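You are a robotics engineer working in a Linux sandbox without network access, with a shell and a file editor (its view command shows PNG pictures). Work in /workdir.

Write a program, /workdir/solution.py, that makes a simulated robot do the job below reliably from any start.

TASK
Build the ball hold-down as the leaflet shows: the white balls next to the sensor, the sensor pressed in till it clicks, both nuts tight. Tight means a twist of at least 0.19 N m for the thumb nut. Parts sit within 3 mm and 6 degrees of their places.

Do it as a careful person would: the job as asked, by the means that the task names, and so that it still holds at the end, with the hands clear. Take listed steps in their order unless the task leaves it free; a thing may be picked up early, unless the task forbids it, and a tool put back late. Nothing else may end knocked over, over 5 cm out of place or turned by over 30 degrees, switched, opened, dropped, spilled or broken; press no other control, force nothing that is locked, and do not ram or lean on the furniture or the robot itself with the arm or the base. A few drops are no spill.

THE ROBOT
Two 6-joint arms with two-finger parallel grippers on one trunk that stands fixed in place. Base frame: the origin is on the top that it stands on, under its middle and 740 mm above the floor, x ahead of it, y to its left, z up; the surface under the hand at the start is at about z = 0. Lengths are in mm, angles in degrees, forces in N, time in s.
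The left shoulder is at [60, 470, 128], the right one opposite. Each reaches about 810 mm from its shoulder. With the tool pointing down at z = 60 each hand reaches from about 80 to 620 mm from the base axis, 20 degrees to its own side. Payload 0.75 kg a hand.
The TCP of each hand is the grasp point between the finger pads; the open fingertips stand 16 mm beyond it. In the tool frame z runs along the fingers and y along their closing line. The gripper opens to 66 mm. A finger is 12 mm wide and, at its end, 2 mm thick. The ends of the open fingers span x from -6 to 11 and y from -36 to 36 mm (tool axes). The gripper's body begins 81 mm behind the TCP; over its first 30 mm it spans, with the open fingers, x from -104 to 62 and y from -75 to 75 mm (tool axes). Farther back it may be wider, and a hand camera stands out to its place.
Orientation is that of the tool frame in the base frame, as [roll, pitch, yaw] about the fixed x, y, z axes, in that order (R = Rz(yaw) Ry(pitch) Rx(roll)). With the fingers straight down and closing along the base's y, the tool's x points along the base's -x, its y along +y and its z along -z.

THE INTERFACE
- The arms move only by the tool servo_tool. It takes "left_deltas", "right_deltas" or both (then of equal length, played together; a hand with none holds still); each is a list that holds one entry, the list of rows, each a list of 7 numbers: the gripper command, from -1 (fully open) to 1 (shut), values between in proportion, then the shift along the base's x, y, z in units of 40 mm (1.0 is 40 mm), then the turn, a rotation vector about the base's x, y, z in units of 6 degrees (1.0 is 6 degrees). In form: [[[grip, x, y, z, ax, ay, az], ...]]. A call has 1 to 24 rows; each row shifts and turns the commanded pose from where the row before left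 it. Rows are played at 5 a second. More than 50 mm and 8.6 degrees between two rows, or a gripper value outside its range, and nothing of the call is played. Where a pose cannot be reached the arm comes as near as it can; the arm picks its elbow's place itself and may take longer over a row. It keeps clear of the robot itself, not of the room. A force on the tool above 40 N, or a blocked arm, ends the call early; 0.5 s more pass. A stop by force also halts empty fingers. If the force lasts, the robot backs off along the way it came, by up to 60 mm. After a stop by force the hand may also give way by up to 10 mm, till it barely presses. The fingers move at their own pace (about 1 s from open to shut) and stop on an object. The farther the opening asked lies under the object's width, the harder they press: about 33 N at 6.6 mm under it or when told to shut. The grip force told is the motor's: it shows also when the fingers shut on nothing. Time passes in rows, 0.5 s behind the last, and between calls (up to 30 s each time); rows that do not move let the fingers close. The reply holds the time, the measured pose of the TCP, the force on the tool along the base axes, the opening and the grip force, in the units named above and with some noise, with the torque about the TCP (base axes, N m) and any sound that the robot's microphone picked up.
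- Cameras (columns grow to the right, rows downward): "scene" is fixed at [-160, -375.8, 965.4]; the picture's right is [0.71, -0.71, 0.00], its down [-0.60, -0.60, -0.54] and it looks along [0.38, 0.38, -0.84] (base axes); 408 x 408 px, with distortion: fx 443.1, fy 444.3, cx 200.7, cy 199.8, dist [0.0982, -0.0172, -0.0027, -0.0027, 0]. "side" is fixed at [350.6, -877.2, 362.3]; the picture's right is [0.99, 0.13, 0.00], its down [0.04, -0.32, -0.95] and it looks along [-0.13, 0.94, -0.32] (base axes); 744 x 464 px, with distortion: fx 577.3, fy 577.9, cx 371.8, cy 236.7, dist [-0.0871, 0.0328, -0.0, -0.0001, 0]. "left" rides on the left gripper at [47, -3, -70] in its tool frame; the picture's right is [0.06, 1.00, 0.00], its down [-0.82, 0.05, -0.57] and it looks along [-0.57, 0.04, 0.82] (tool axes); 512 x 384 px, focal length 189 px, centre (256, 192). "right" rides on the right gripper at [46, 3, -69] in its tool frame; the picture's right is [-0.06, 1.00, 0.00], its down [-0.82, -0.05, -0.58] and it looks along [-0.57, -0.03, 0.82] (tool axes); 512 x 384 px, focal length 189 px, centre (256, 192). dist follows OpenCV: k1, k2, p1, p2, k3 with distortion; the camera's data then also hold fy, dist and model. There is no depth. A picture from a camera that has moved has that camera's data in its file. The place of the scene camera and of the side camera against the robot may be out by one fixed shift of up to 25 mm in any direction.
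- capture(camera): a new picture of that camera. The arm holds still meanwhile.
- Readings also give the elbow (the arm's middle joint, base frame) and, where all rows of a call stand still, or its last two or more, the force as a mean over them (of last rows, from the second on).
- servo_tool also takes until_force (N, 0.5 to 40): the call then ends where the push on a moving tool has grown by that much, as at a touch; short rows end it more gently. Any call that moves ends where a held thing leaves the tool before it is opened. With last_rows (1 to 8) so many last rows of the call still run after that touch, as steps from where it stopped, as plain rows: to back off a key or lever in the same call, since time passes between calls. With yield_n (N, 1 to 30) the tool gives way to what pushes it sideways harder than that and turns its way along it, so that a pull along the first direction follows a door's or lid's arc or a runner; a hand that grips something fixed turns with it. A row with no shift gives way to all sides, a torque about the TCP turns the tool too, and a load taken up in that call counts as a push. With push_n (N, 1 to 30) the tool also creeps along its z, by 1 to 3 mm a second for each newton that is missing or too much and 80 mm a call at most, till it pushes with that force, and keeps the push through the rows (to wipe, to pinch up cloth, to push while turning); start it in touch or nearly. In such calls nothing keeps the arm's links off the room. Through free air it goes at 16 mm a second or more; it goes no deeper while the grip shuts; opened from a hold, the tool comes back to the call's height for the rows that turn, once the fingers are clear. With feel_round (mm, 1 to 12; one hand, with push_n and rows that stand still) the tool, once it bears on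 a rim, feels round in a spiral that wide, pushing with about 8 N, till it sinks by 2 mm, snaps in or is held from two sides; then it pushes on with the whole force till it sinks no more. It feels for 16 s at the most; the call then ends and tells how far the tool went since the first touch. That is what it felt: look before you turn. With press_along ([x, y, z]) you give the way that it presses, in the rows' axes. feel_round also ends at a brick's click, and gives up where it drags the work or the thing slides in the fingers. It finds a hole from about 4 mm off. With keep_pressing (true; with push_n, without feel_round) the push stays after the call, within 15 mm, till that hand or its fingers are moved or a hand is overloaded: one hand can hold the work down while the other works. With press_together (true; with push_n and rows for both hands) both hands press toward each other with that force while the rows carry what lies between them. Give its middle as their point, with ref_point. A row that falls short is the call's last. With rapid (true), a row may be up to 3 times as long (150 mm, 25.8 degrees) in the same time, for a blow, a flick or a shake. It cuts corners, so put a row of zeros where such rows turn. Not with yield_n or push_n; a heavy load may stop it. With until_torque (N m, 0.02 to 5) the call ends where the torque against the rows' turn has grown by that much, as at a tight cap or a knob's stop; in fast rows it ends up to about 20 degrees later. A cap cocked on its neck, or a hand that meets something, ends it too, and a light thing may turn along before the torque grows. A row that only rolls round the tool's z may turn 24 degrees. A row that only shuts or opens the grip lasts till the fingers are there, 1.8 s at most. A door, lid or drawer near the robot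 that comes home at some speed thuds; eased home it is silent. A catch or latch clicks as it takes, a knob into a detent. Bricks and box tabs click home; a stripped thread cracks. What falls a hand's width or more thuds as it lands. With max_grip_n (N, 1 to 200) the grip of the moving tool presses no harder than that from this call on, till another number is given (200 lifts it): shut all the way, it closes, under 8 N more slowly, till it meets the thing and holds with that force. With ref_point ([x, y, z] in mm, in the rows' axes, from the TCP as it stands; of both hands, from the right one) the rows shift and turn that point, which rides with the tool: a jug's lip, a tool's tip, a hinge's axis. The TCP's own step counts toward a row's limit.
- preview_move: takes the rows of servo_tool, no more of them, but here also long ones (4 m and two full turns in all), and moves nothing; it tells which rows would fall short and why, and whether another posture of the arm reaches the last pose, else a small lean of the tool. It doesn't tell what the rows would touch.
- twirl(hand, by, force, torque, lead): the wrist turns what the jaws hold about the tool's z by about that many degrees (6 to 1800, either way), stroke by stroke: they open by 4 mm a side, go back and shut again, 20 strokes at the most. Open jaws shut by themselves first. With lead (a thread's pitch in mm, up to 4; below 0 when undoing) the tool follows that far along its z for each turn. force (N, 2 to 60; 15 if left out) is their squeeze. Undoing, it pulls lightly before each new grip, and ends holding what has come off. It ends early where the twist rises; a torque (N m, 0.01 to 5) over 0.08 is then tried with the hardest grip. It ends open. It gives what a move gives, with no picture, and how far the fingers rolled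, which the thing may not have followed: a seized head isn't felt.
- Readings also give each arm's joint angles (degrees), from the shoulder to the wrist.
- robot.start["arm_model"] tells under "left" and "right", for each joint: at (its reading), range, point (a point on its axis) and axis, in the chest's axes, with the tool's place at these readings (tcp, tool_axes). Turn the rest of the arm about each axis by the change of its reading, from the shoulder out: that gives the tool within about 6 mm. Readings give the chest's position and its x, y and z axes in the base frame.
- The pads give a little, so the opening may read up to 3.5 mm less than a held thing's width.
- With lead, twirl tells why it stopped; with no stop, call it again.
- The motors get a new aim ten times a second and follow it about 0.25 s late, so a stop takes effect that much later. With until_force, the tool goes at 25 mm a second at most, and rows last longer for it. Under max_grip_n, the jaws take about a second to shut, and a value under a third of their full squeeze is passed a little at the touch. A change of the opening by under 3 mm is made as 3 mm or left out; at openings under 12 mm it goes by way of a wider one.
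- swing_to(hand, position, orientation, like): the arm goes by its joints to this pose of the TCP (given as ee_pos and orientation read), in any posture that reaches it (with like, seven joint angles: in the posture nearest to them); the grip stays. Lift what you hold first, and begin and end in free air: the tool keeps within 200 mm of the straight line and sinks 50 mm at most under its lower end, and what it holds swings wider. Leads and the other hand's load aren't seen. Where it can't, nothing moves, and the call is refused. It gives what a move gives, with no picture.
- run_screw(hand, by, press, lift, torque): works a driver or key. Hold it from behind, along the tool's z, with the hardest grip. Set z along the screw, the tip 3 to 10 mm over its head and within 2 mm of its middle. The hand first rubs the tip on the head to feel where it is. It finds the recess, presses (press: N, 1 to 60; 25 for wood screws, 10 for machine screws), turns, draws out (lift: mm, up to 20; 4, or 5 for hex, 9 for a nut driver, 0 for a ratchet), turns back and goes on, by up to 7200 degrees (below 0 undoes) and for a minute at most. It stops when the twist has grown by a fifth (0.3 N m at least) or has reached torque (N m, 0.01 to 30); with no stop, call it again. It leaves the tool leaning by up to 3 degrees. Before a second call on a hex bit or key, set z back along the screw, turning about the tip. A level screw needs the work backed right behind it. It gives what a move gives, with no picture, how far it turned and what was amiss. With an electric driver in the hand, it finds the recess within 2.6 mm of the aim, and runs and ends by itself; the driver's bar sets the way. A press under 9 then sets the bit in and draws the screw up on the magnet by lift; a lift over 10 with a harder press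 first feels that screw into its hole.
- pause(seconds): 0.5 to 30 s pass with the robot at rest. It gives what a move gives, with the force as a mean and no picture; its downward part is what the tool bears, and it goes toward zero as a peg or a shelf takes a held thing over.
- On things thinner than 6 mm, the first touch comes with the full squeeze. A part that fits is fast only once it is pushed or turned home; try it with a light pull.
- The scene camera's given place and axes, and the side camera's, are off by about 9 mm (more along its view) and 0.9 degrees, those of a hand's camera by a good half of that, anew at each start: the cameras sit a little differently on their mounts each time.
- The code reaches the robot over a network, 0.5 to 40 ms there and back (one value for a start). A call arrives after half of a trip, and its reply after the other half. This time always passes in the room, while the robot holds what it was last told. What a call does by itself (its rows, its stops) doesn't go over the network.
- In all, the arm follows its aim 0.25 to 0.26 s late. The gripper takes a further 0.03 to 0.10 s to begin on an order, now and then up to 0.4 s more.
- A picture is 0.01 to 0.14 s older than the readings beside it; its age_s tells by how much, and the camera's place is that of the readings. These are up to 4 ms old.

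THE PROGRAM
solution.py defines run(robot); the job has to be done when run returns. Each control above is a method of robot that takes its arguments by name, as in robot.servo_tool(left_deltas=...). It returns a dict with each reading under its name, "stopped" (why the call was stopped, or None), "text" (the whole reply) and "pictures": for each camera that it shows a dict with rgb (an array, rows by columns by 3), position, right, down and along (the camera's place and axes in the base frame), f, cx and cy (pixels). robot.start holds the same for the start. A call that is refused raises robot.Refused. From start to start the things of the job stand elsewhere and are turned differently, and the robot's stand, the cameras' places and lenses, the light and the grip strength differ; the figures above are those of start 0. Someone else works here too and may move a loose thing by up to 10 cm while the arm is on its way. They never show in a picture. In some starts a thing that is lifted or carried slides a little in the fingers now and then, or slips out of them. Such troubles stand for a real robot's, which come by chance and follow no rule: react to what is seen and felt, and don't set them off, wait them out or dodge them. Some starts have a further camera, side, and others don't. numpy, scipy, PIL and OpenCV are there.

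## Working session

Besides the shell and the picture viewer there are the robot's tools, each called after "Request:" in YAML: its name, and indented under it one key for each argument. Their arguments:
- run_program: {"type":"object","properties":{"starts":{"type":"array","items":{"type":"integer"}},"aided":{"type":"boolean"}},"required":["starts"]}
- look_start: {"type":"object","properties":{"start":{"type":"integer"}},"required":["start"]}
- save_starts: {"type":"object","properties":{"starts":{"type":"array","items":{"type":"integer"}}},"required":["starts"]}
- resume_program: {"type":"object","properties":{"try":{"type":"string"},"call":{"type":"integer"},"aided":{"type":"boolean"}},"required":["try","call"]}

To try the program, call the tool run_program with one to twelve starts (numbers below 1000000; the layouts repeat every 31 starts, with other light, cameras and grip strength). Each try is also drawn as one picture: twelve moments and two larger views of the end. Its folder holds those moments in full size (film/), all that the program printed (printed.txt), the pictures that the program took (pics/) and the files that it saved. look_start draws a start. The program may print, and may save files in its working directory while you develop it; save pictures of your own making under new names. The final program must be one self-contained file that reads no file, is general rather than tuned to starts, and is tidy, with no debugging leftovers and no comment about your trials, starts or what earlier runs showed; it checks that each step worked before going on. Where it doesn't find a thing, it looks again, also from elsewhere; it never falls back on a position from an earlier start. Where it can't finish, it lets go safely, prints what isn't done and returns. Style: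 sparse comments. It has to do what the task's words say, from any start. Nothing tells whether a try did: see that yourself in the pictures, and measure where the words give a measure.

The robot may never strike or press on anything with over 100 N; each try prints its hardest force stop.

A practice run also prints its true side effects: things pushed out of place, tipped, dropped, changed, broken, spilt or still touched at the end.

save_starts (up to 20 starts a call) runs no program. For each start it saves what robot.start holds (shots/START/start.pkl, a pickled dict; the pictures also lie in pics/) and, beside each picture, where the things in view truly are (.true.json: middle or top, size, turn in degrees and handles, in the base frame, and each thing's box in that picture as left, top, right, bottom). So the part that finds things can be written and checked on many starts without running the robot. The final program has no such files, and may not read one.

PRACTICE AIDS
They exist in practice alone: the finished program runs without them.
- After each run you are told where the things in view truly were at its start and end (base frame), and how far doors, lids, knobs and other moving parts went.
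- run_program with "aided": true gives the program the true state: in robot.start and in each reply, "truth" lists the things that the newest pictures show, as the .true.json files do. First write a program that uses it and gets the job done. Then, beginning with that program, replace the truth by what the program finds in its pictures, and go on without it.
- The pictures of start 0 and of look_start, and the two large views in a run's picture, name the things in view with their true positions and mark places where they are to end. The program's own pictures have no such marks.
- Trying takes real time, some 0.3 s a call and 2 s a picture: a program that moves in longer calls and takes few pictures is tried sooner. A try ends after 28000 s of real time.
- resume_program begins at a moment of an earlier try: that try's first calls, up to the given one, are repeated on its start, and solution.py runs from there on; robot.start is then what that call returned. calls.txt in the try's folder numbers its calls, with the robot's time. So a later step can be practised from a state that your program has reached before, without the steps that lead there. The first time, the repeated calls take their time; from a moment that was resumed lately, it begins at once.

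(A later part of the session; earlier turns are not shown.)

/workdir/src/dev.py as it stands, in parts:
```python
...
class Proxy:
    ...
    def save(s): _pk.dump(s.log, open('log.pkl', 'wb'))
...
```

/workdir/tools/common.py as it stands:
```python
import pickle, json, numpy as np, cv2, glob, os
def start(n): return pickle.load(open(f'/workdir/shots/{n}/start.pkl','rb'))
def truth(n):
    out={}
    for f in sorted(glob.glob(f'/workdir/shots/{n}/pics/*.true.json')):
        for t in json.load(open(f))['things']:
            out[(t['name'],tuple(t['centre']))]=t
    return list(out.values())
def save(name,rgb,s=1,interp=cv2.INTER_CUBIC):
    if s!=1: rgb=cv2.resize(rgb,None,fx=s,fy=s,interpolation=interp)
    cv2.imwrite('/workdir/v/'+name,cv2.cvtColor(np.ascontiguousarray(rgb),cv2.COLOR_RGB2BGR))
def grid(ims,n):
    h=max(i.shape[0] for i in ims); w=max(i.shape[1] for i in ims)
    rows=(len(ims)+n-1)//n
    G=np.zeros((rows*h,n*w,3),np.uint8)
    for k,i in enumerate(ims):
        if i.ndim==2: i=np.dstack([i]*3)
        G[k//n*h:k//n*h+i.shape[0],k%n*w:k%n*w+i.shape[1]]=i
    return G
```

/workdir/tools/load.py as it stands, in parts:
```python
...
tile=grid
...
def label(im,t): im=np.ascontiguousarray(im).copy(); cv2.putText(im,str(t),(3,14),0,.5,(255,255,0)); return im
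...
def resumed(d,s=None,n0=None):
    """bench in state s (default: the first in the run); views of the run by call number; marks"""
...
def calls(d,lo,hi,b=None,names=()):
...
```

Request:
run_program:
  starts: [39,40,41,42,43,44,45,47,48,49,50,51]
  aided: true

```text
start 39: the program ran to its end; ended at 1005 s after 663 calls; force stops 1, the hardest at 40 N; side effects: none; picture: runs/037_start39/film.png
truly, at the start (base frame, mm): ball carrier middle [264.0, 39.0, 31.0], turned -85.0 degrees; ball cup middle [197.0, 216.0, 11.0], turned -82.0 degrees; ball cup middle [370.0, 54.0, 11.0], turned -85.0 degrees; ball cup middle [14.0, 149.0, 11.0], turned 36.0 degrees; ball cup middle [404.0, 175.0, 11.0], turned 59.0 degrees; ball cup middle [164.0, 352.0, 11.0], turned -27.0 degrees; ball cup middle [152.0, 141.0, 11.0], turned 95.0 degrees; steel ball middle [286.0, -253.0, 13.0], turned -146.0 degrees; steel ball middle [172.0, -85.0, 13.0], turned 178.0 degrees; steel ball middle [245.0, -341.0, 13.0], turned -74.0 degrees; steel ball middle [92.0, -133.0, 13.0], turned -155.0 degrees; nylon ball middle [322.0, -131.0, 13.0], turned -80.0 degrees; nylon ball middle [141.0, -304.0, 13.0], turned 34.0 degrees; ball cover middle [483.0, 350.0, 14.0], turned 164.0 degrees; thumb nut middle [375.0, -55.0, 7.0], turned -15.0 degrees; thumb nut middle [387.0, -161.0, 7.0], turned 13.0 degrees
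truly, at the end (base frame, mm): ball carrier middle [258.0, 39.0, 31.0], turned -85.0 degrees; ball cup middle [283.0, 60.0, 25.0], turned -64.0 degrees; ball cup middle [278.0, 114.0, 25.0], turned -145.0 degrees; ball cup middle [229.0, 56.0, 25.0], turned 63.0 degrees; ball cup middle [233.0, 2.0, 25.0], turned 79.0 degrees; ball cup middle [287.0, 6.0, 25.0], turned -117.0 degrees; ball cup middle [225.0, 110.0, 25.0], turned 134.0 degrees; steel ball middle [278.0, 114.0, 23.0], turned -51.0 degrees; steel ball middle [283.0, 60.0, 23.0], turned 177.0 degrees; steel ball middle [225.0, 110.0, 23.0], turned -64.0 degrees; steel ball middle [229.0, 56.0, 23.0], turned -114.0 degrees; nylon ball middle [287.0, 6.0, 23.0], turned -100.0 degrees; nylon ball middle [233.0, 2.0, 23.0], turned 111.0 degrees; ball cover middle [256.0, 57.0, 53.0], turned 95.0 degrees; thumb nut middle [263.0, -35.0, 52.0], turned -44.0 degrees; thumb nut middle [248.0, 152.0, 52.0], turned 51.0 degrees
the left arm was stopped on its way
the sensor is not where it was seen
all steps gone through

start 40: the program ran to its end; ended at 1015 s after 632 calls; force stops 0; side effects: none; picture: runs/037_start40/film.png
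truly, at the start (base frame, mm): ball carrier middle [292.0, 57.0, 31.0], turned -94.0 degrees; ball cup middle [425.0, 56.0, 11.0], turned -13.0 degrees; ball cup middle [212.0, 375.0, 11.0], turned -121.0 degrees; ball cup middle [109.0, 78.0, 11.0], turned 102.0 degrees; ball cup middle [166.0, -52.0, 11.0], turned -155.0 degrees; ball cup middle [309.0, 257.0, 11.0], turned 26.0 degrees; ball cup middle [427.0, 211.0, 11.0], turned 34.0 degrees; steel ball middle [168.0, -280.0, 22.0], turned -111.0 degrees; steel ball middle [144.0, -227.0, 25.0], turned 169.0 degrees; steel ball middle [385.0, -388.0, 13.0], turned -124.0 degrees; steel ball middle [121.0, -261.0, 22.0], turned -111.0 degrees; nylon ball middle [387.0, -172.0, 13.0], turned -178.0 degrees; nylon ball middle [103.0, -308.0, 22.0], turned -111.0 degrees; ball cover middle [409.0, 410.0, 14.0], turned -14.0 degrees; thumb nut middle [449.0, -65.0, 7.0], turned 11.0 degrees; thumb nut middle [369.0, -333.0, 7.0], turned -5.0 degrees
truly, at the end (base frame, mm): ball carrier middle [283.0, 61.0, 31.0], turned -96.0 degrees; ball cup middle [312.0, 78.0, 25.0], turned 14.0 degrees; ball cup middle [264.0, 137.0, 25.0], turned 127.0 degrees; ball cup middle [306.0, 24.0, 25.0], turned 174.0 degrees; ball cup middle [252.0, 30.0, 25.0], turned -129.0 degrees; ball cup middle [317.0, 131.0, 25.0], turned 31.0 degrees; ball cup middle [258.0, 83.0, 25.0], turned 41.0 degrees; steel ball middle [312.0, 78.0, 23.0], turned -51.0 degrees; steel ball middle [264.0, 137.0, 23.0], turned 139.0 degrees; steel ball middle [258.0, 83.0, 23.0], turned -27.0 degrees; steel ball middle [317.0, 131.0, 23.0], turned -83.0 degrees; nylon ball middle [252.0, 30.0, 23.0], turned -133.0 degrees; nylon ball middle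 [306.0, 24.0, 23.0], turned -163.0 degrees; ball cover middle [285.0, 82.0, 54.0], turned -96.0 degrees; thumb nut middle [295.0, 174.0, 52.0], turned 13.0 degrees; thumb nut middle [275.0, -13.0, 52.0], turned 15.0 degrees
the cup is not where it was seen
the fingers missed the nut
the fingers missed the nut
the fingers missed the nut
the fingers missed the nut
the fingers missed the nut
all steps gone through

start 41: the program ran to its end; ended at 958 s after 636 calls; force stops 0; side effects: none; picture: runs/037_start41/film.png
truly, at the start (base frame, mm): ball carrier middle [280.0, 19.0, 31.0], turned -96.0 degrees; ball cup middle [412.0, 22.0, 11.0], turned 138.0 degrees; ball cup middle [166.0, 150.0, 11.0], turned 53.0 degrees; ball cup middle [197.0, 388.0, 11.0], turned 32.0 degrees; ball cup middle [63.0, 179.0, 11.0], turned -109.0 degrees; ball cup middle [188.0, 222.0, 11.0], turned 29.0 degrees; ball cup middle [215.0, 471.0, 11.0], turned 22.0 degrees; steel ball middle [451.0, -207.0, 13.0], turned 155.0 degrees; steel ball middle [157.0, -67.0, 13.0], turned -83.0 degrees; steel ball middle [303.0, -299.0, 25.0], turned 34.0 degrees; steel ball middle [151.0, -153.0, 13.0], turned 143.0 degrees; nylon ball middle [385.0, -63.0, 13.0], turned 134.0 degrees; nylon ball middle [198.0, -381.0, 13.0], turned 50.0 degrees; ball cover middle [336.0, 280.0, 14.0], turned -71.0 degrees; thumb nut middle [438.0, -161.0, 7.0], turned 14.0 degrees; thumb nut middle [434.0, -259.0, 7.0], turned 78.0 degrees
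truly, at the end (base frame, mm): ball carrier middle [274.0, 18.0, 31.0], turned -97.0 degrees; ball cup middle [250.0, 40.0, 25.0], turned 158.0 degrees; ball cup middle [310.0, 88.0, 25.0], turned 43.0 degrees; ball cup middle [256.0, 94.0, 25.0], turned -81.0 degrees; ball cup middle [243.0, -13.0, 25.0], turned -91.0 degrees; ball cup middle [303.0, 34.0, 25.0], turned 59.0 degrees; ball cup middle [297.0, -19.0, 25.0], turned 61.0 degrees; steel ball middle [310.0, 88.0, 23.0], turned 177.0 degrees; steel ball middle [303.0, 34.0, 23.0], turned -102.0 degrees; steel ball middle [250.0, 40.0, 23.0], turned 49.0 degrees; steel ball middle [256.0, 94.0, 23.0], turned 126.0 degrees; nylon ball middle [297.0, -19.0, 23.0], turned 121.0 degrees; nylon ball middle [243.0, -13.0, 23.0], turned 109.0 degrees; ball cover middle [276.0, 38.0, 54.0], turned -97.0 degrees; thumb nut middle [287.0, 131.0, 52.0], turned 91.0 degrees; thumb nut middle [265.0, -56.0, 52.0], turned 146.0 degrees
the cup is not where it was seen
the nut does not go onto the stud
all steps gone through

start 42: the program ran to its end; ended at 786 s after 416 calls; force stops 11, the hardest at 54 N; side effects: none; picture: runs/037_start42/film.png
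truly, at the start (base frame, mm): ball carrier middle [251.0, 16.0, 31.0], turned -93.0 degrees; ball cup middle [73.0, 198.0, 11.0], turned -163.0 degrees; ball cup middle [367.0, -93.0, 11.0], turned 42.0 degrees; ball cup middle [117.0, 11.0, 11.0], turned 134.0 degrees; ball cup middle [185.0, 486.0, 11.0], turned -16.0 degrees; ball cup middle [401.0, 89.0, 11.0], turned 172.0 degrees; ball cup middle [323.0, 211.0, 11.0], turned -164.0 degrees; steel ball middle [133.0, -165.0, 22.0], turned -93.0 degrees; steel ball middle [65.0, -108.0, 25.0], turned -91.0 degrees; steel ball middle [261.0, -323.0, 13.0], turned 98.0 degrees; steel ball middle [83.0, -162.0, 22.0], turned -93.0 degrees; nylon ball middle [277.0, -150.0, 13.0], turned 8.0 degrees; nylon ball middle [200.0, -271.0, 13.0], turned -121.0 degrees; ball cover middle [437.0, 368.0, 14.0], turned -86.0 degrees; thumb nut middle [406.0, -212.0, 7.0], turned -177.0 degrees; thumb nut middle [311.0, -321.0, 7.0], turned -80.0 degrees
truly, at the end (base frame, mm): ball carrier middle [251.0, 16.0, 31.0], turned -93.0 degrees; ball cup middle [281.0, 88.0, 25.0], turned -123.0 degrees; ball cup middle [225.0, 37.0, 25.0], turned 33.0 degrees; ball cup middle [276.0, -20.0, 25.0], turned -156.0 degrees; ball cup middle [228.0, 90.0, 25.0], turned -70.0 degrees; ball cup middle [279.0, 34.0, 25.0], turned -137.0 degrees; ball cup middle [222.0, -17.0, 25.0], turned -165.0 degrees; steel ball middle [279.0, 34.0, 23.0], turned -52.0 degrees; steel ball middle [281.0, 88.0, 23.0], turned -43.0 degrees; steel ball middle [225.0, 37.0, 23.0], turned 176.0 degrees; steel ball middle [228.0, 90.0, 23.0], turned -137.0 degrees; nylon ball middle [222.0, -17.0, 23.0], turned 8.0 degrees; nylon ball middle [276.0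, -20.0, 23.0], turned -120.0 degrees; ball cover middle [437.0, 368.0, 14.0], turned -86.0 degrees; thumb nut middle [406.0, -212.0, 7.0], turned -177.0 degrees; thumb nut middle [311.0, -321.0, 7.0], turned -80.0 degrees
the cup does not go in
the cup is not where it was seen
the sensor is not where it was seen
the sensor is not where it was seen
the fingers did not get down to the sensor
the fingers did not get down to the sensor
the fingers did not get down to the sensor
the fingers did not get down to the sensor
the fingers did not get down to the sensor
the fingers did not get down to the sensor
the fingers did not get down to the sensor
the fingers did not get down to the sensor
the fingers did not get down to the sensor
gave up on the sensor
not done: the sensor, pressing the sensor home, the cover, the nuts, tightening the nuts

start 43: the program ran to its end; ended at 1065 s after 742 calls; force stops 0; side effects: none; picture: runs/037_start43/film.png
truly, at the start (base frame, mm): ball carrier middle [386.0, 15.0, 31.0], turned 105.0 degrees; ball cup middle [106.0, 341.0, 11.0], turned -65.0 degrees; ball cup middle [242.0, 216.0, 11.0], turned -11.0 degrees; ball cup middle [141.0, 1.0, 11.0], turned -131.0 degrees; ball cup middle [213.0, 305.0, 11.0], turned -130.0 degrees; ball cup middle [272.0, 415.0, 11.0], turned 85.0 degrees; ball cup middle [218.0, 134.0, 11.0], turned 3.0 degrees; steel ball middle [367.0, -185.0, 13.0], turned 75.0 degrees; steel ball middle [241.0, -40.0, 13.0], turned 15.0 degrees; steel ball middle [278.0, -343.0, 25.0], turned 162.0 degrees; steel ball middle [219.0, -280.0, 22.0], turned -82.0 degrees; nylon ball middle [256.0, -108.0, 13.0], turned -135.0 degrees; nylon ball middle [226.0, -329.0, 22.0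], turned -82.0 degrees; ball cover middle [419.0, 333.0, 14.0], turned -91.0 degrees; thumb nut middle [348.0, -249.0, 7.0], turned 90.0 degrees; thumb nut middle [444.0, -168.0, 7.0], turned -172.0 degrees
truly, at the end (base frame, mm): ball carrier middle [382.0, 15.0, 31.0], turned 105.0 degrees; ball cup middle [427.0, -49.0, 25.0], turned 155.0 degrees; ball cup middle [360.0, -11.0, 25.0], turned -31.0 degrees; ball cup middle [375.0, -63.0, 25.0], turned -110.0 degrees; ball cup middle [347.0, 41.0, 25.0], turned -159.0 degrees; ball cup middle [413.0, 3.0, 25.0], turned -115.0 degrees; ball cup middle [398.0, 55.0, 25.0], turned 75.0 degrees; steel ball middle [375.0, -63.0, 23.0], turned 116.0 degrees; steel ball middle [360.0, -11.0, 23.0], turned 32.0 degrees; steel ball middle [427.0, -49.0, 23.0], turned -115.0 degrees; steel ball middle [413.0, 3.0, 23.0], turned -100.0 degrees; nylon ball middle [398.0, 55.0, 23.0], turned -140.0 degrees; nylon ball middle [347.0, 41.0, 23.0], turned -64.0 degrees; ball cover middle [386.0, -3.0, 54.0], turned -75.0 degrees; thumb nut middle [412.0, -94.0, 52.0], turned 123.0 degrees; thumb nut middle [362.0, 87.0, 52.0], turned -101.0 degrees
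the nut does not go onto the stud
all steps gone through

start 44: the program ran to its end; ended at 969 s after 653 calls; force stops 0; side effects: none; picture: runs/037_start44/film.png
truly, at the start (base frame, mm): ball carrier middle [260.0, 45.0, 31.0], turned -90.0 degrees; ball cup middle [124.0, 37.0, 11.0], turned -167.0 degrees; ball cup middle [261.0, 264.0, 11.0], turned -23.0 degrees; ball cup middle [369.0, 176.0, 11.0], turned 147.0 degrees; ball cup middle [69.0, 152.0, 11.0], turned -33.0 degrees; ball cup middle [145.0, 241.0, 11.0], turned 18.0 degrees; ball cup middle [258.0, 348.0, 11.0], turned -23.0 degrees; steel ball middle [209.0, -196.0, 25.0], turned -135.0 degrees; steel ball middle [99.0, -104.0, 13.0], turned -56.0 degrees; steel ball middle [205.0, -265.0, 25.0], turned 16.0 degrees; steel ball middle [50.0, -175.0, 13.0], turned -48.0 degrees; nylon ball middle [152.0, -65.0, 13.0], turned 74.0 degrees; nylon ball middle [117.0, -216.0, 13.0], turned -40.0 degrees; ball cover middle [392.0, 418.0, 14.0], turned -65.0 degrees; thumb nut middle [401.0, 17.0, 7.0], turned -162.0 degrees; thumb nut middle [320.0, -259.0, 7.0], turned 88.0 degrees
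truly, at the end (base frame, mm): ball carrier middle [249.0, 40.0, 31.0], turned -93.0 degrees; ball cup middle [275.0, 4.0, 25.0], turned -138.0 degrees; ball cup middle [277.0, 58.0, 25.0], turned -47.0 degrees; ball cup middle [226.0, 115.0, 25.0], turned 96.0 degrees; ball cup middle [221.0, 7.0, 25.0], turned -36.0 degrees; ball cup middle [279.0, 112.0, 25.0], turned 26.0 degrees; ball cup middle [223.0, 60.0, 25.0], turned -15.0 degrees; steel ball middle [223.0, 60.0, 23.0], turned -121.0 degrees; steel ball middle [277.0, 58.0, 23.0], turned -1.0 degrees; steel ball middle [226.0, 115.0, 23.0], turned 24.0 degrees; steel ball middle [279.0, 112.0, 23.0], turned -81.0 degrees; nylon ball middle [221.0, 7.0, 23.0], turned 112.0 degrees; nylon ball middle [275.0, 4.0, 23.0], turned -62.0 degrees; ball cover middle [250.0, 60.0, 54.0], turned -93.0 degrees; thumb nut middle [255.0, 153.0, 52.0], turned -163.0 degrees; thumb nut middle [246.0, -35.0, 52.0], turned 127.0 degrees
all steps gone through

start 45: the program ran to its end; ended at 889 s after 554 calls; force stops 0; side effects: none; picture: runs/037_start45/film.png
truly, at the start (base frame, mm): ball carrier middle [286.0, 24.0, 31.0], turned -152.0 degrees; ball cup middle [137.0, 287.0, 11.0], turned 23.0 degrees; ball cup middle [240.0, 195.0, 11.0], turned -75.0 degrees; ball cup middle [77.0, 157.0, 11.0], turned 41.0 degrees; ball cup middle [477.0, 235.0, 11.0], turned -100.0 degrees; ball cup middle [46.0, 307.0, 11.0], turned 172.0 degrees; ball cup middle [300.0, 477.0, 11.0], turned 121.0 degrees; steel ball middle [253.0, -207.0, 25.0], turned -32.0 degrees; steel ball middle [205.0, -145.0, 22.0], turned -109.0 degrees; steel ball middle [328.0, -245.0, 13.0], turned -34.0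 degrees; steel ball middle [188.0, -193.0, 22.0], turned -109.0 degrees; nylon ball middle [355.0, -195.0, 13.0], turned -98.0 degrees; nylon ball middle [189.0, -249.0, 25.0], turned 114.0 degrees; ball cover middle [362.0, 274.0, 14.0], turned -77.0 degrees; thumb nut middle [397.0, -144.0, 7.0], turned 46.0 degrees; thumb nut middle [464.0, -178.0, 7.0], turned 52.0 degrees
truly, at the end (base frame, mm): ball carrier middle [287.0, 19.0, 31.0], turned -147.0 degrees; ball cup middle [318.0, 7.0, 25.0], turned 18.0 degrees; ball cup middle [289.0, 52.0, 25.0], turned -70.0 degrees; ball cup middle [334.0, 82.0, 25.0], turned 106.0 degrees; ball cup middle [273.0, -22.0, 25.0], turned 64.0 degrees; ball cup middle [364.0, 36.0, 25.0], turned -14.0 degrees; ball cup middle [243.0, 23.0, 25.0], turned -3.0 degrees; steel ball middle [364.0, 36.0, 23.0], turned 11.0 degrees; steel ball middle [289.0, 52.0, 23.0], turned -104.0 degrees; steel ball middle [318.0, 7.0, 23.0], turned -29.0 degrees; steel ball middle [334.0, 82.0, 23.0], turned -130.0 degrees; nylon ball middle [243.0, 23.0, 23.0], turned -81.0 degrees; nylon ball middle [273.0, -22.0, 23.0], turned 77.0 degrees; ball cover middle [303.0, 29.0, 54.0], turned 33.0 degrees; thumb nut middle [224.0, -21.0, 52.0], turned 81.0 degrees; thumb nut middle [383.0, 80.0, 52.0], turned 53.0 degrees
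all steps gone through

start 47: the program ran to its end; ended at 980 s after 640 calls; force stops 0; side effects: none; picture: runs/037_start47/film.png
truly, at the start (base frame, mm): ball carrier middle [347.0, 48.0, 31.0], turned -93.0 degrees; ball cup middle [243.0, 479.0, 11.0], turned 34.0 degrees; ball cup middle [157.0, 194.0, 11.0], turned 13.0 degrees; ball cup middle [175.0, 389.0, 11.0], turned 170.0 degrees; ball cup middle [237.0, 174.0, 11.0], turned -137.0 degrees; ball cup middle [588.0, 270.0, 11.0], turned 158.0 degrees; ball cup middle [242.0, 386.0, 11.0], turned 122.0 degrees; steel ball middle [312.0, -221.0, 22.0], turned -86.0 degrees; steel ball middle [163.0, -104.0, 13.0], turned 98.0 degrees; steel ball middle [333.0, -291.0, 25.0], turned 46.0 degrees; steel ball middle [262.0, -225.0, 22.0], turned -86.0 degrees; nylon ball middle [211.0, -117.0, 13.0], turned 117.0 degrees; nylon ball middle [222.0, -377.0, 13.0], turned 101.0 degrees; ball cover middle [348.0, 338.0, 14.0], turned -88.0 degrees; thumb nut middle [424.0, -162.0, 7.0], turned 14.0 degrees; thumb nut middle [394.0, -250.0, 7.0], turned -104.0 degrees
truly, at the end (base frame, mm): ball carrier middle [341.0, 46.0, 31.0], turned -94.0 degrees; ball cup middle [370.0, 63.0, 25.0], turned -106.0 degrees; ball cup middle [373.0, 118.0, 25.0], turned 31.0 degrees; ball cup middle [365.0, 9.0, 25.0], turned -111.0 degrees; ball cup middle [311.0, 13.0, 25.0], turned -168.0 degrees; ball cup middle [319.0, 122.0, 25.0], turned -62.0 degrees; ball cup middle [316.0, 68.0, 25.0], turned 61.0 degrees; steel ball middle [319.0, 122.0, 23.0], turned -47.0 degrees; steel ball middle [316.0, 68.0, 23.0], turned 96.0 degrees; steel ball middle [370.0, 63.0, 23.0], turned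 15.0 degrees; steel ball middle [373.0, 118.0, 23.0], turned -82.0 degrees; nylon ball middle [311.0, 13.0, 23.0], turned 171.0 degrees; ball cover middle [342.0, 66.0, 54.0], turned -94.0 degrees; thumb nut middle [350.0, 159.0, 52.0], turned -55.0 degrees; thumb nut middle [335.0, -28.0, 52.0], turned 171.0 degrees; card sensor middle [333.0, -62.0, 27.0], turned 89.0 degrees
all steps gone through

start 48: the program ran to its end; ended at 1080 s after 670 calls; force stops 0; side effects: none; picture: runs/037_start48/film.png
truly, at the start (base frame, mm): ball carrier middle [283.0, 16.0, 31.0], turned -86.0 degrees; ball cup middle [211.0, 246.0, 11.0], turned -93.0 degrees; ball cup middle [132.0, -38.0, 11.0], turned 36.0 degrees; ball cup middle [321.0, 198.0, 11.0], turned -143.0 degrees; ball cup middle [226.0, 355.0, 11.0], turned 55.0 degrees; ball cup middle [145.0, 64.0, 11.0], turned -123.0 degrees; ball cup middle [91.0, 336.0, 11.0], turned -174.0 degrees; steel ball middle [290.0, -270.0, 22.0], turned -90.0 degrees; steel ball middle [240.0, -220.0, 22.0], turned -90.0 degrees; steel ball middle [384.0, -255.0, 13.0], turned 148.0 degrees; steel ball middle [176.0, -155.0, 13.0], turned -164.0 degrees; nylon ball middle [290.0, -171.0, 13.0], turned -114.0 degrees; nylon ball middle [334.0, -395.0, 13.0], turned 39.0 degrees; ball cover middle [498.0, 271.0, 14.0], turned 71.0 degrees; thumb nut middle [364.0, -163.0, 7.0], turned -56.0 degrees; thumb nut middle [450.0, -239.0, 7.0], turned 91.0 degrees
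truly, at the end (base frame, mm): ball carrier middle [273.0, 14.0, 31.0], turned -87.0 degrees; ball cup middle [296.0, 88.0, 25.0], turned -98.0 degrees; ball cup middle [242.0, 85.0, 25.0], turned -67.0 degrees; ball cup middle [298.0, 34.0, 25.0], turned -97.0 degrees; ball cup middle [245.0, 31.0, 25.0], turned 5.0 degrees; ball cup middle [302.0, -20.0, 25.0], turned -102.0 degrees; ball cup middle [248.0, -22.0, 25.0], turned -45.0 degrees; steel ball middle [242.0, 85.0, 23.0], turned -65.0 degrees; steel ball middle [296.0, 88.0, 23.0], turned -76.0 degrees; steel ball middle [298.0, 34.0, 23.0], turned -154.0 degrees; steel ball middle [245.0, 31.0, 23.0], turned 155.0 degrees; nylon ball middle [248.0, -22.0, 23.0], turned -110.0 degrees; nylon ball middle [302.0, -20.0, 23.0], turned 85.0 degrees; ball cover middle [272.0, 32.0, 54.0], turned -87.0 degrees; thumb nut middle [278.0, -61.0, 52.0], turned -65.0 degrees; thumb nut middle [267.0, 127.0, 52.0], turned 141.0 degrees
the sensor is not where it was seen
the sensor is not where it was seen
all steps gone through

start 49: the program ran to its end; ended at 1075 s after 700 calls; force stops 1, the hardest at 46 N; side effects: none; picture: runs/037_start49/film.png
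truly, at the start (base frame, mm): ball carrier middle [318.0, -19.0, 31.0], turned -88.0 degrees; ball cup middle [228.0, 215.0, 11.0], turned 85.0 degrees; ball cup middle [296.0, 184.0, 11.0], turned 83.0 degrees; ball cup middle [159.0, 169.0, 11.0], turned -127.0 degrees; ball cup middle [168.0, 300.0, 11.0], turned -175.0 degrees; ball cup middle [541.0, 250.0, 11.0], turned 109.0 degrees; ball cup middle [158.0, -48.0, 11.0], turned 5.0 degrees; steel ball middle [290.0, -270.0, 22.0], turned -90.0 degrees; steel ball middle [164.0, -118.0, 13.0], turned -73.0 degrees; steel ball middle [290.0, -320.0, 22.0], turned -90.0 degrees; steel ball middle [74.0, -198.0, 13.0], turned 42.0 degrees; nylon ball middle [276.0, -143.0, 13.0], turned 95.0 degrees; nylon ball middle [234.0, -312.0, 25.0], turned 38.0 degrees; ball cover middle [395.0, 290.0, 14.0], turned -90.0 degrees; thumb nut middle [409.0, -77.0, 7.0], turned 31.0 degrees; thumb nut middle [508.0, -293.0, 7.0], turned -63.0 degrees
truly, at the end (base frame, mm): ball carrier middle [309.0, -14.0, 31.0], turned -86.0 degrees; ball cup middle [284.0, -50.0, 25.0], turned 78.0 degrees; ball cup middle [277.0, 57.0, 25.0], turned -15.0 degrees; ball cup middle [335.0, 7.0, 25.0], turned -95.0 degrees; ball cup middle [331.0, 61.0, 25.0], turned 158.0 degrees; ball cup middle [338.0, -47.0, 25.0], turned 123.0 degrees; ball cup middle [280.0, 4.0, 25.0], turned -13.0 degrees; steel ball middle [277.0, 57.0, 23.0], turned -102.0 degrees; steel ball middle [280.0, 4.0, 23.0], turned -89.0 degrees; steel ball middle [331.0, 61.0, 23.0], turned -37.0 degrees; steel ball middle [335.0, 7.0, 23.0], turned 0.0 degrees; nylon ball middle [284.0, -50.0, 23.0], turned 165.0 degrees; nylon ball middle [338.0, -47.0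, 23.0], turned 54.0 degrees; ball cover middle [307.0, 6.0, 53.0], turned -86.0 degrees; thumb nut middle [314.0, -88.0, 52.0], turned 64.0 degrees; thumb nut middle [301.0, 99.0, 52.0], turned -63.0 degrees
the sensor is not where it was seen
the nut hangs by its edge
the nut hangs by its edge
all steps gone through

start 50: the program ran to its end; ended at 1013 s after 701 calls; force stops 1, the hardest at 48 N; side effects: none; picture: runs/037_start50/film.png
truly, at the start (base frame, mm): ball carrier middle [265.0, 16.0, 31.0], turned -173.0 degrees; ball cup middle [195.0, 356.0, 11.0], turned -103.0 degrees; ball cup middle [218.0, 171.0, 11.0], turned -105.0 degrees; ball cup middle [59.0, 226.0, 11.0], turned 139.0 degrees; ball cup middle [289.0, 207.0, 11.0], turned 106.0 degrees; ball cup middle [119.0, 163.0, 11.0], turned -90.0 degrees; ball cup middle [368.0, 153.0, 11.0], turned -29.0 degrees; steel ball middle [240.0, -220.0, 22.0], turned -90.0 degrees; steel ball middle [95.0, -37.0, 13.0], turned -68.0 degrees; steel ball middle [224.0, -290.0, 25.0], turned -127.0 degrees; steel ball middle [78.0, -107.0, 13.0], turned -72.0 degrees; nylon ball middle [230.0, -110.0, 13.0], turned -65.0 degrees; nylon ball middle [88.0, -265.0, 13.0], turned 43.0 degrees; ball cover middle [365.0, 387.0, 14.0], turned 81.0 degrees; thumb nut middle [285.0, -92.0, 7.0], turned 73.0 degrees; thumb nut middle [352.0, -189.0, 7.0], turned -126.0 degrees
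truly, at the end (base frame, mm): ball carrier middle [257.0, 36.0, 31.0], turned -168.0 degrees; ball cup middle [334.0, 25.0, 25.0], turned 5.0 degrees; ball cup middle [217.0, 56.0, 25.0], turned -171.0 degrees; ball cup middle [270.0, 66.0, 25.0], turned 160.0 degrees; ball cup middle [228.0, 2.0, 25.0], turned 112.0 degrees; ball cup middle [281.0, 14.0, 25.0], turned -85.0 degrees; ball cup middle [323.0, 77.0, 25.0], turned 56.0 degrees; steel ball middle [281.0, 14.0, 23.0], turned -86.0 degrees; steel ball middle [323.0, 77.0, 23.0], turned -85.0 degrees; steel ball middle [270.0, 66.0, 23.0], turned -102.0 degrees; steel ball middle [334.0, 25.0, 23.0], turned -47.0 degrees; nylon ball middle [228.0, 2.0, 23.0], turned -17.0 degrees; nylon ball middle [217.0, 56.0, 23.0], turned 8.0 degrees; ball cover middle [275.0, 40.0, 54.0], turned -169.0 degrees; thumb nut middle [368.0, 59.0, 52.0], turned 57.0 degrees; thumb nut middle [184.0, 21.0, 52.0], turned -172.0 degrees
all steps gone through

start 51: the program ran to its end; ended at 951 s after 633 calls; force stops 0; side effects: none; picture: runs/037_start51/film.png
truly, at the start (base frame, mm): ball carrier middle [185.0, -89.0, 31.0], turned -179.0 degrees; ball cup middle [228.0, 244.0, 11.0], turned -134.0 degrees; ball cup middle [384.0, -22.0, 11.0], turned 154.0 degrees; ball cup middle [385.0, 66.0, 11.0], turned -141.0 degrees; ball cup middle [96.0, 145.0, 11.0], turned 112.0 degrees; ball cup middle [176.0, 91.0, 11.0], turned 150.0 degrees; ball cup middle [260.0, 391.0, 11.0], turned -58.0 degrees; steel ball middle [290.0, -270.0, 22.0], turned -90.0 degrees; steel ball middle [184.0, -176.0, 13.0], turned 5.0 degrees; steel ball middle [376.0, -364.0, 13.0], turned 64.0 degrees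; steel ball middle [139.0, -232.0, 13.0], turned -83.0 degrees; nylon ball middle [290.0, -220.0, 22.0], turned -90.0 degrees; nylon ball middle [71.0, -227.0, 13.0], turned 63.0 degrees; ball cover middle [378.0, 269.0, 14.0], turned 88.0 degrees; thumb nut middle [449.0, -62.0, 7.0], turned -56.0 degrees; thumb nut middle [413.0, -126.0, 7.0], turned 170.0 degrees
truly, at the end (base frame, mm): ball carrier middle [185.0, -88.0, 31.0], turned -180.0 degrees; ball cup middle [258.0, -60.0, 25.0], turned -122.0 degrees; ball cup middle [204.0, -60.0, 25.0], turned 172.0 degrees; ball cup middle [151.0, -115.0, 25.0], turned -151.0 degrees; ball cup middle [204.0, -114.0, 25.0], turned 142.0 degrees; ball cup middle [258.0, -114.0, 25.0], turned 131.0 degrees; ball cup middle [150.0, -61.0, 25.0], turned -36.0 degrees; steel ball middle [258.0, -114.0, 23.0], turned -125.0 degrees; steel ball middle [258.0, -60.0, 23.0], turned 24.0 degrees; steel ball middle [204.0, -60.0, 23.0], turned 86.0 degrees; steel ball middle [204.0, -114.0, 23.0], turned -59.0 degrees; nylon ball middle [151.0, -115.0, 23.0], turned 1.0 degrees; nylon ball middle [150.0, -61.0, 23.0], turned 48.0 degrees; ball cover middle [204.0, -88.0, 54.0], turned -179.0 degrees; thumb nut middle [173.0, 99.0, 7.0], turned -124.0 degrees; thumb nut middle [298.0, -87.0, 58.0], turned 140.0 degrees
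the nut is not in the hand
the nut has turned between the fingers
the nut has turned between the fingers
the nut does not go onto the stud
the nut has turned between the fingers
the nut is not where it was seen
the nut has turned between the fingers
the nut has turned between the fingers
the nut has turned between the fingers
the nut has turned between the fingers
the nut is not where it was seen
gave up on the nut
not done: the nuts, tightening the nuts
```

```bash
cd /workdir; for d in runs/037*; do echo "== $d"; grep -E "TROUBLE|pressed|relay|pushed" $d/log.txt | cut -c1-150; grep twists $d/log.txt | sed -E 's/.*best ([0-9.]+).*/\1/' | tr '\n' ' '; echo; done
```

```text
== runs/037_start39
  117 TROUBLE the left arm was stopped on its way left [209.7  56.8  91.8] 0.0 stopped in row 7 (left hand): the held thing left the tool; the command
  258 relay sensor right [ 356.6 -296.7   13. ] [ 440. -390.   28.] False
  272 TROUBLE the sensor is not where it was seen right [ 440.  -391.4   84. ] 65.9 None
  279 relay sensor right [ 505.4 -348.9   13. ] [ 440. -420.   13.] True
  292 relay sensor right [ 440. -420.   13.] [ 470. -390.   28.] False
  321 pressed 15 [ -0.1   0.1 -18.3] True
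0.260 0.216 0.256 0.280 
== runs/037_start40
  81 TROUBLE the cup is not where it was seen left [424.  209.6  76.4] 66.0 None
  245 relay sensor right [ 503.9 -395.9   13. ] [ 440. -420.   28.] False
  272 pressed 15 [  0.1   0.6 -17.5] True
  321 TROUBLE the fingers missed the nut left [447.1 -60.5  30.2] 39.0 None
  338 TROUBLE the fingers missed the nut left [446.2 -61.7  33. ] 39.0 None
  352 TROUBLE the fingers missed the nut left [446.6 -59.8  28. ] 39.0 None
  368 TROUBLE the fingers missed the nut left [447.  -58.2  29.6] 39.0 None
  382 TROUBLE the fingers missed the nut left [440.4 -59.7  29.7] 39.0 None
0.006 0.275 0.280 
== runs/037_start41
  66 TROUBLE the cup is not where it was seen left [163.5 152.6  75.9] 65.7 None
  256 relay sensor right [ 458.1 -331.2   13. ] [ 410. -420.   28.] False
  283 pressed 15 [  0.7   0.5 -17.8] True
  373 TROUBLE the nut does not go onto the stud right [288.3 134.8  81.9] 24.8 None
0.027 0.305 0.000 0.266 
== runs/037_start42
  144 TROUBLE the cup does not go in left [236.7  83.7  49.6] 38.5 None
  157 TROUBLE the cup is not where it was seen left [232.9 297.8  77.5] 65.5 None
  277 relay sensor right [ 478.8 -308.4   13. ] [ 440. -420.   28.] False
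  292 TROUBLE the sensor is not where it was seen right [ 440.  -419.6   85.3] 65.5 None
  298 relay sensor right [ 507.3 -407.3   13. ] [ 410. -420.   28.] False
  300 TROUBLE the sensor is not where it was seen right [ 518.6 -405.5   69.7] 65.5 None
  308 relay sensor right [ 576.2 -382.6   13. ] [ 410. -420.   13.] True
  312 TROUBLE the fingers did not get down to the sensor right [ 593.  -391.4   86.8] 38.1 stopped in row 5 (right hand): the force on the tool passed
  319 relay sensor right [ 575.9 -382.4   13. ] [ 410. -420.   13.] True
  325 TROUBLE the fingers did not get down to the sensor right [ 579.5 -382.7   50. ] 37.7 stopped in row 2 (right hand): the force on the tool passed
  332 relay sensor right [ 575.8 -382.3   13. ] [ 410. -420.   13.] True
  339 TROUBLE the fingers did not get down to the sensor right [ 579.7 -382.6   49.8] 37.7 stopped in row 2 (right hand): the force on the tool passed
  346 relay sensor right [ 576.  -382.3   13. ] [ 410. -420.   13.] True
  351 TROUBLE the fingers did not get down to the sensor right [ 579.8 -382.8   50. ] 37.7 stopped in row 2 (right hand): the force on the tool passed
  358 relay sensor right [ 576.1 -382.2   13. ] [ 410. -420.   13.] True
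  363 TROUBLE the fingers did not get down to the sensor right [ 579.3 -384.1   49.8] 38.1 stopped in row 2 (right hand): the force on the tool passed
  370 relay sensor right [ 576.3 -382.4   13. ] [ 410. -420.   13.] True
  375 TROUBLE the fingers did not get down to the sensor right [ 579.7 -382.8   50.3] 37.7 stopped in row 2 (right hand): the force on the tool passed
  382 relay sensor right [ 575.8 -382.4   13. ] [ 410. -420.   13.] True
  387 TROUBLE the fingers did not get down to the sensor right [ 579.1 -382.9   49.1] 37.7 stopped in row 2 (right hand): the force on the tool passed
  394 relay sensor right [ 576.  -382.1   13. ] [ 410. -420.   13.] True
  399 TROUBLE the fingers did not get down to the sensor right [ 579.6 -383.1   49.5] 37.7 stopped in row 2 (right hand): the force on the tool passed
  406 relay sensor right [ 575.8 -382.5   13. ] [ 410. -420.   13.] True
  411 TROUBLE the fingers did not get down to the sensor right [ 579.7 -383.1   48.8] 37.7 stopped in row 2 (right hand): the force on the tool passed

== runs/037_start43
  292 relay sensor right [ 384.9 -402.    13. ] [200. -60.  28.] False
  321 pressed 15 [  0.2  -0.2 -17.6] True
  422 TROUBLE the nut does not go onto the stud right [363.8  93.2  79.8] 24.6 None
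0.300 0.260 
== runs/037_start44
  241 relay sensor right [ 183.2 -345.4   13. ] [ 350. -420.   28.] False
  275 pressed 15 [  0.1   0.5 -18.3] True
0.200 0.220 0.240 0.229 0.220 0.225 
== runs/037_start45
  242 relay sensor right [ 359.9 -381.5   13. ] [ 410. -420.   28.] False
  273 pressed 15 [ -0.1   0.8 -17.1] True
0.265 0.310 
== runs/037_start47
  244 relay sensor right [ 321.1 -369.1   13. ] [ 440. -420.   28.] False
  271 pressed 15 [  0.1   0.1 -18.1] True
  313 relay nut right [ 419.7 -163.2    7. ] [170.  30.   7.] False
0.192 0.221 0.190 0.185 0.235 0.175 
== runs/037_start48
  263 relay sensor right [ 432.2 -364.9   13. ] [ 470. -420.   13.] True
  265 TROUBLE the sensor is not where it was seen right [ 436.8 -369.    72.4] 66.0 None
  271 relay sensor right [ 432.4 -365.4   13. ] [ 470. -420.   13.] True
  282 relay sensor right [ 470. -420.   13.] [ 410. -420.   28.] False
  285 TROUBLE the sensor is not where it was seen right [ 476.4 -423.3   73.3] 65.6 None
  292 relay sensor right [ 482.4 -411.8   13. ] [ 410. -420.   28.] False
  356 pressed 15 [ -0.2  -1.2 -16.7] True
0.214 0.225 0.231 0.263 
== runs/037_start49
  298 relay sensor right [ 413.7 -404.8   13. ] [ 470. -420.   28.] False
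  317 TROUBLE the sensor is not where it was seen right [ 472.3 -419.3   87.4] 66.0 None
  338 pressed 15 [  0.2  -0.  -16.6] False
  339 pressed 22 [  0.5   0.  -16.7] False
  352 pushed 20 [ 0.7 -0.3  1.9] True
  383 TROUBLE the nut hangs by its edge right [324.  -86.2  91.2] 24.5 None
  423 TROUBLE the nut hangs by its edge right [315.1  90.5  89.2] 24.8 None
0.265 0.241 0.277 
== runs/037_start50
  242 relay sensor right [ 203.6 -382.2   13. ] [ 320. -420.   13.] True
  254 relay sensor right [ 320. -420.   13.] [ 410. -420.   28.] False
  281 pressed 15 [  0.4  -0.1 -17.9] True
0.241 0.222 0.224 0.225 0.233 0.249 
== runs/037_start51
  246 relay sensor right [ 367.1 -299.7   13. ] [ 470. -420.   28.] False
  277 pressed 15 [ -0.    0.  -16.9] True
  331 TROUBLE the nut is not in the hand right [452.4 -60.9  70.6] 0.0 stopped in row 4 (right hand): the held thing left the tool; the commanded pose
  358 TROUBLE the nut has turned between the fingers right [118.2 -83.6  86.5] 24.4 None
  394 TROUBLE the nut has turned between the fingers right [112.3 -81.3  82.8] 24.6 None
  456 TROUBLE the nut does not go onto the stud left [111.9 -88.3  79.2] 24.4 None
  484 TROUBLE the nut has turned between the fingers left [112.  -94.9  84.5] 24.3 None
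  499 TROUBLE the nut is not where it was seen left [173.9 119.3  70.4] 65.5 None
  525 TROUBLE the nut has turned between the fingers left [113.6 -93.6  85.6] 24.8 None
  554 TROUBLE the nut has turned between the fingers left [113.6 -93.4  86.4] 24.8 None
  584 TROUBLE the nut has turned between the fingers left [114.4 -92.7  86. ] 24.4 None
  613 TROUBLE the nut has turned between the fingers left [111.5 -93.3  85.2] 24.4 None
  628 TROUBLE the nut is not where it was seen left [175.2 118.4  69.8] 65.5 None
```

```bash
cd /workdir/tools; python - <<'E'
from load import *
ims=[]
for d,lo,hi in (('037_start39',259,272),('037_start42',278,300),('037_start48',264,285),('037_start49',305,317)):
    b=resumed(d); print(d); calls(d,lo,hi,b,names=('sensor',))
    ims+=[label(np.clip(b.V[n].rgb[:260]*1.3,0,255).astype(np.uint8),f'{d[9:]} {n}') for n in range(lo,hi+1) if n in b.V]
save('a.png',tile(ims,4))
E
```

```text
037_start39
259 r 14 tips [ 355.8 -294.6   61.1] tilt 46 F [0.4, -0.2, 1.3] w 65.9  
260 capture right
      tag=close kind=sensor upright=False p=[ 358.56 -297.71   10.62] was=[ 356.6  -296.69   13.  ] support=0.97
      tag=level kind=sensor doubts=[0.48 2.48] count=1
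261 r 4 tips [ 357.8 -296.5   33.6] tilt 46 F [0.6, 0.4, 1.6] w 39.0  
262 r 3 tips [ 357.6 -296.8    8.2] tilt 46 F [-0.9, -0.2, 0.3] w 39.0  
263 r 1 tips [ 357.8 -296.6    7.5] tilt 46 F [1.9, 0.4, 1.8] w 24.3  
264 r 5 tips [ 360.3 -297.8   59.9] tilt 45 F [-0.9, 0.9, -2.2] w 24.3  
265 r 23 tips [ 437.  -390.1   73.8] tilt 44 F [-3.2, -1.6, -0.6] w 24.3  
266 r 4 tips [ 439.9 -388.9   54.4] tilt 42 F [-6.0, -1.1, 24.0] w 24.3  
267 r 2 tips [ 441.  -388.9   55.8] tilt 42 F [-0.1, -0.2, 5.4] w 24.3  stopped in row 2 (right hand): the force on the tool passed its limit at 40 N (the readings are from after the stop); the commanded pose is now the measured one
268 r 10 tips [ 444.6 -387.8   49.1] tilt 41 F [-13.4, -1.7, 34.5] w 24.3  
269 r 1 tips [ 444.8 -387.8   48.8] tilt 41 F [-12.9, -1.5, 36.7] w 39.4  
270 r 6 tips [ 445.6 -386.9   96.5] tilt 41 F [-0.6, 0.5, -1.3] w 39.4  
271 r 9 tips [ 436.9 -392.    68. ] tilt 1 F [2.2, 0.0, 0.4] w 65.9  
272 capture right
      tag=close kind=sensor upright=True p=[ 440. -390.   28.] was=[ 440. -390.   28.] support=0.0
      tag=trouble text=the sensor is not where it was seen
037_start42
278 r 19 tips [ 478.6 -305.3   60. ] tilt 46 F [-3.3, 0.1, -0.2] w 65.9  
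279 capture right
      tag=close kind=sensor upright=False p=[ 480.71 -307.67   11.4 ] was=[ 481.55 -308.82   13.  ] support=0.95
      tag=level kind=sensor doubts=[0.32 2.32] count=1
280 r 4 tips [ 478.3 -306.1   33.4] tilt 46 F [-0.4, 0.1, 1.3] w 38.9  
281 r 3 tips [ 479.9 -305.5    8.3] tilt 46 F [0.6, -0.1, 0.7] w 38.9  
282 r 1 tips [ 478.6 -305.9    6.7] tilt 46 F [-2.5, 0.6, 1.8] w 24.4  
283 r 5 tips [ 481.7 -306.7   60.7] tilt 46 F [0.3, -0.1, -1.1] w 24.4  
284 r 24 tips [ 346.5 -422.9  147.1] tilt 43 F [-2.2, -0.3, -0.7] w 24.4  
285 r 6 tips [ 435.9 -420.7   73.6] tilt 45 F [-4.2, -1.4, -0.7] w 24.4  
286 r 4 tips [ 441.8 -419.    55.9] tilt 42 F [-9.1, -0.3, 29.6] w 24.4  
287 r 2 tips [ 442.3 -419.4   56.3] tilt 42 F [-1.5, -0.7, 5.3] w 24.4  stopped in row 2 (right hand): the force on the tool passed its limit at 50 N (the readings are from after the stop); the commanded pose is now the measured one
288 r 10 tips [ 445.3 -419.2   51.4] tilt 41 F [-14.6, -2.4, 36.1] w 24.4  
289 r 1 tips [ 445.6 -419.1   51.2] tilt 41 F [-13.0, -1.0, 36.2] w 39.6  
290 r 6 tips [ 445.7 -418.7   99.8] tilt 41 F [-0.1, 0.1, -1.5] w 39.6  
291 r 9 tips [ 436.9 -420.2   69.3] tilt 1 F [1.9, -0.1, -0.1] w 65.5  
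292 capture right
      tag=close kind=sensor upright=True p=[ 440. -420.   28.] was=[ 440. -420.   28.] support=0.0
      tag=trouble text=the sensor is not where it was seen
293 r 3 tips [ 437.4 -420.2   83.7] tilt 1 F [-0.6, -0.5, -0.9] w 65.5  
294 r 1 tips [ 437.5 -420.1   83.9] tilt 1 F [-1.1, 0.1, -0.7] w 65.5  
295 r 4 tips [ 442.1 -422.3  151.6] tilt 5 F [0.2, 0.8, -1.0] w 65.5  
296 capture right
297 r 21 tips [259.3  37.3 157.3] tilt 5 F [-2.5, -4.2, -1.5] w 65.5  
298 capture right
      tag=sits kind=sensor off=[ 0. -0.  0.] support=0.0 exposure=0.0
299 r 23 tips [ 507.2 -407.8   58.3] tilt 35 F [-4.9, -1.0, -0.6] w 65.5  
300 capture right
      tag=close kind=sensor upright=False p=[ 507.3 -407.3   13. ] was=[ 507.3 -407.3   13. ] support=0.0
      tag=trouble text=the sensor is not where it was seen
037_start48
264 r 17 tips [ 433.4 -363.8   57.3] tilt 20 F [-0.2, 0.0, 1.1] w 66.0  
265 capture right
      tag=close kind=sensor upright=False p=[ 432.78 -365.21   12.49] was=[ 432.53 -365.36   13.  ] support=0.98
      tag=trouble text=the sensor is not where it was seen
266 r 4 tips [ 432.3 -364.3   84.7] tilt 20 F [0.4, -0.6, -1.7] w 66.0  
267 r 1 tips [ 432.3 -364.2   85.1] tilt 20 F [-0.7, 0.2, -1.5] w 66.0  
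268 r 6 tips [ 429.7 -375.   155. ] tilt 5 F [0.0, -0.1, -1.9] w 66.0  
269 capture right
270 r 17 tips [280.   30.4 159.8] tilt 5 F [-2.1, -5.3, -1.4] w 66.0  
271 capture right
      tag=sits kind=sensor off=[0. 0. 0.] support=0.0 exposure=0.0
272 r 20 tips [ 436.8 -362.2   58.1] tilt 20 F [-2.8, 0.4, 0.2] w 66.0  
273 capture right
      tag=close kind=sensor upright=False p=[ 432.54 -365.38   12.55] was=[ 432.37 -365.49   13.  ] support=0.98
      tag=level kind=sensor doubts=[0.09 2.09] count=1
274 r 4 tips [ 433.6 -363.2   34.3] tilt 20 F [0.2, 0.0, 1.3] w 39.2  
275 r 4 tips [ 432.9 -362.9    9.2] tilt 20 F [0.4, 0.5, 2.0] w 39.2  
276 r 1 tips [ 432.6 -363.     8.9] tilt 20 F [-0.2, 0.1, 2.1] w 24.4  
277 r 4 tips [ 430.1 -363.8   60.1] tilt 20 F [-0.6, 0.4, -1.5] w 24.4  
278 r 14 tips [ 472.3 -423.3   59.2] tilt 0 F [-3.1, -0.4, -0.1] w 24.4  
279 r 4 tips [ 470.6 -420.2   17.7] tilt 0 F [-0.2, 0.8, 0.6] w 24.4  
280 r 5 tips [ 470.8 -420.4    8.1] tilt 0 F [-2.2, -0.3, 14.3] w 24.4  
281 r 1 tips [ 470.9 -420.4    8.5] tilt 0 F [1.2, 0.5, -0.9] w 39.6  
282 r 5 tips [ 470.7 -420.9   57.6] tilt 0 F [0.2, 0.2, -1.1] w 39.6  
283 r 24 tips [ 460.1 -417.5   91.5] tilt 35 F [-3.6, 0.5, -0.6] w 65.6  
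284 r 8 tips [ 469.5 -416.8   60.1] tilt 46 F [-2.9, 0.0, 0.6] w 65.6  
285 capture right
      tag=close kind=sensor upright=False p=[ 467.78 -418.76   11.54] was=[ 470. -420.   13.] support=0.08
      tag=trouble text=the sensor is not where it was seen
037_start49
305 r 2 tips [ 414.  -394.4   12.3] tilt 46 F [-2.0, -1.2, 13.7] w 38.4  
306 r 2 tips [ 413.9 -394.5   12.2] tilt 46 F [-0.8, -1.2, 17.5] w 38.4  
307 r 1 tips [ 418.  -392.8   11.1] tilt 45 F [4.7, 1.6, 11.0] w 24.5  
308 r 4 tips [ 413.7 -397.8   51.1] tilt 45 F [0.6, -0.1, -1.3] w 24.5  
309 r 24 tips [ 469.3 -421.2   71. ] tilt 46 F [-3.1, -0.1, -0.2] w 24.5  
310 r 1 tips [ 469.3 -421.    71. ] tilt 46 F [-2.9, -0.1, -0.8] w 24.5  
311 r 4 tips [ 478.  -421.5   55. ] tilt 42 F [-7.7, 0.4, 25.9] w 24.5  
312 r 2 tips [ 478.3 -421.5   54.7] tilt 41 F [-3.1, 0.5, 6.5] w 24.5  stopped in row 2 (right hand): the force on the tool passed its limit at 46 N (the readings are from after the stop); the commanded pose is now the measured one
313 r 10 tips [ 480.8 -421.2   51.6] tilt 41 F [-15.4, 0.3, 31.3] w 24.5  
314 r 1 tips [ 481.  -421.2   51.5] tilt 41 F [-13.3, 0.3, 32.0] w 39.4  
315 r 6 tips [ 479.8 -420.9   99. ] tilt 41 F [-0.8, 0.7, -1.6] w 39.4  
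316 r 11 tips [ 469.2 -419.9   71.4] tilt 1 F [2.4, 0.9, 0.5] w 66.0  
317 capture right
      tag=close kind=sensor upright=True p=[ 472.84 -418.31   28.46] was=[ 470. -420.   28.] support=0.05
      tag=trouble text=the sensor is not where it was seen
```

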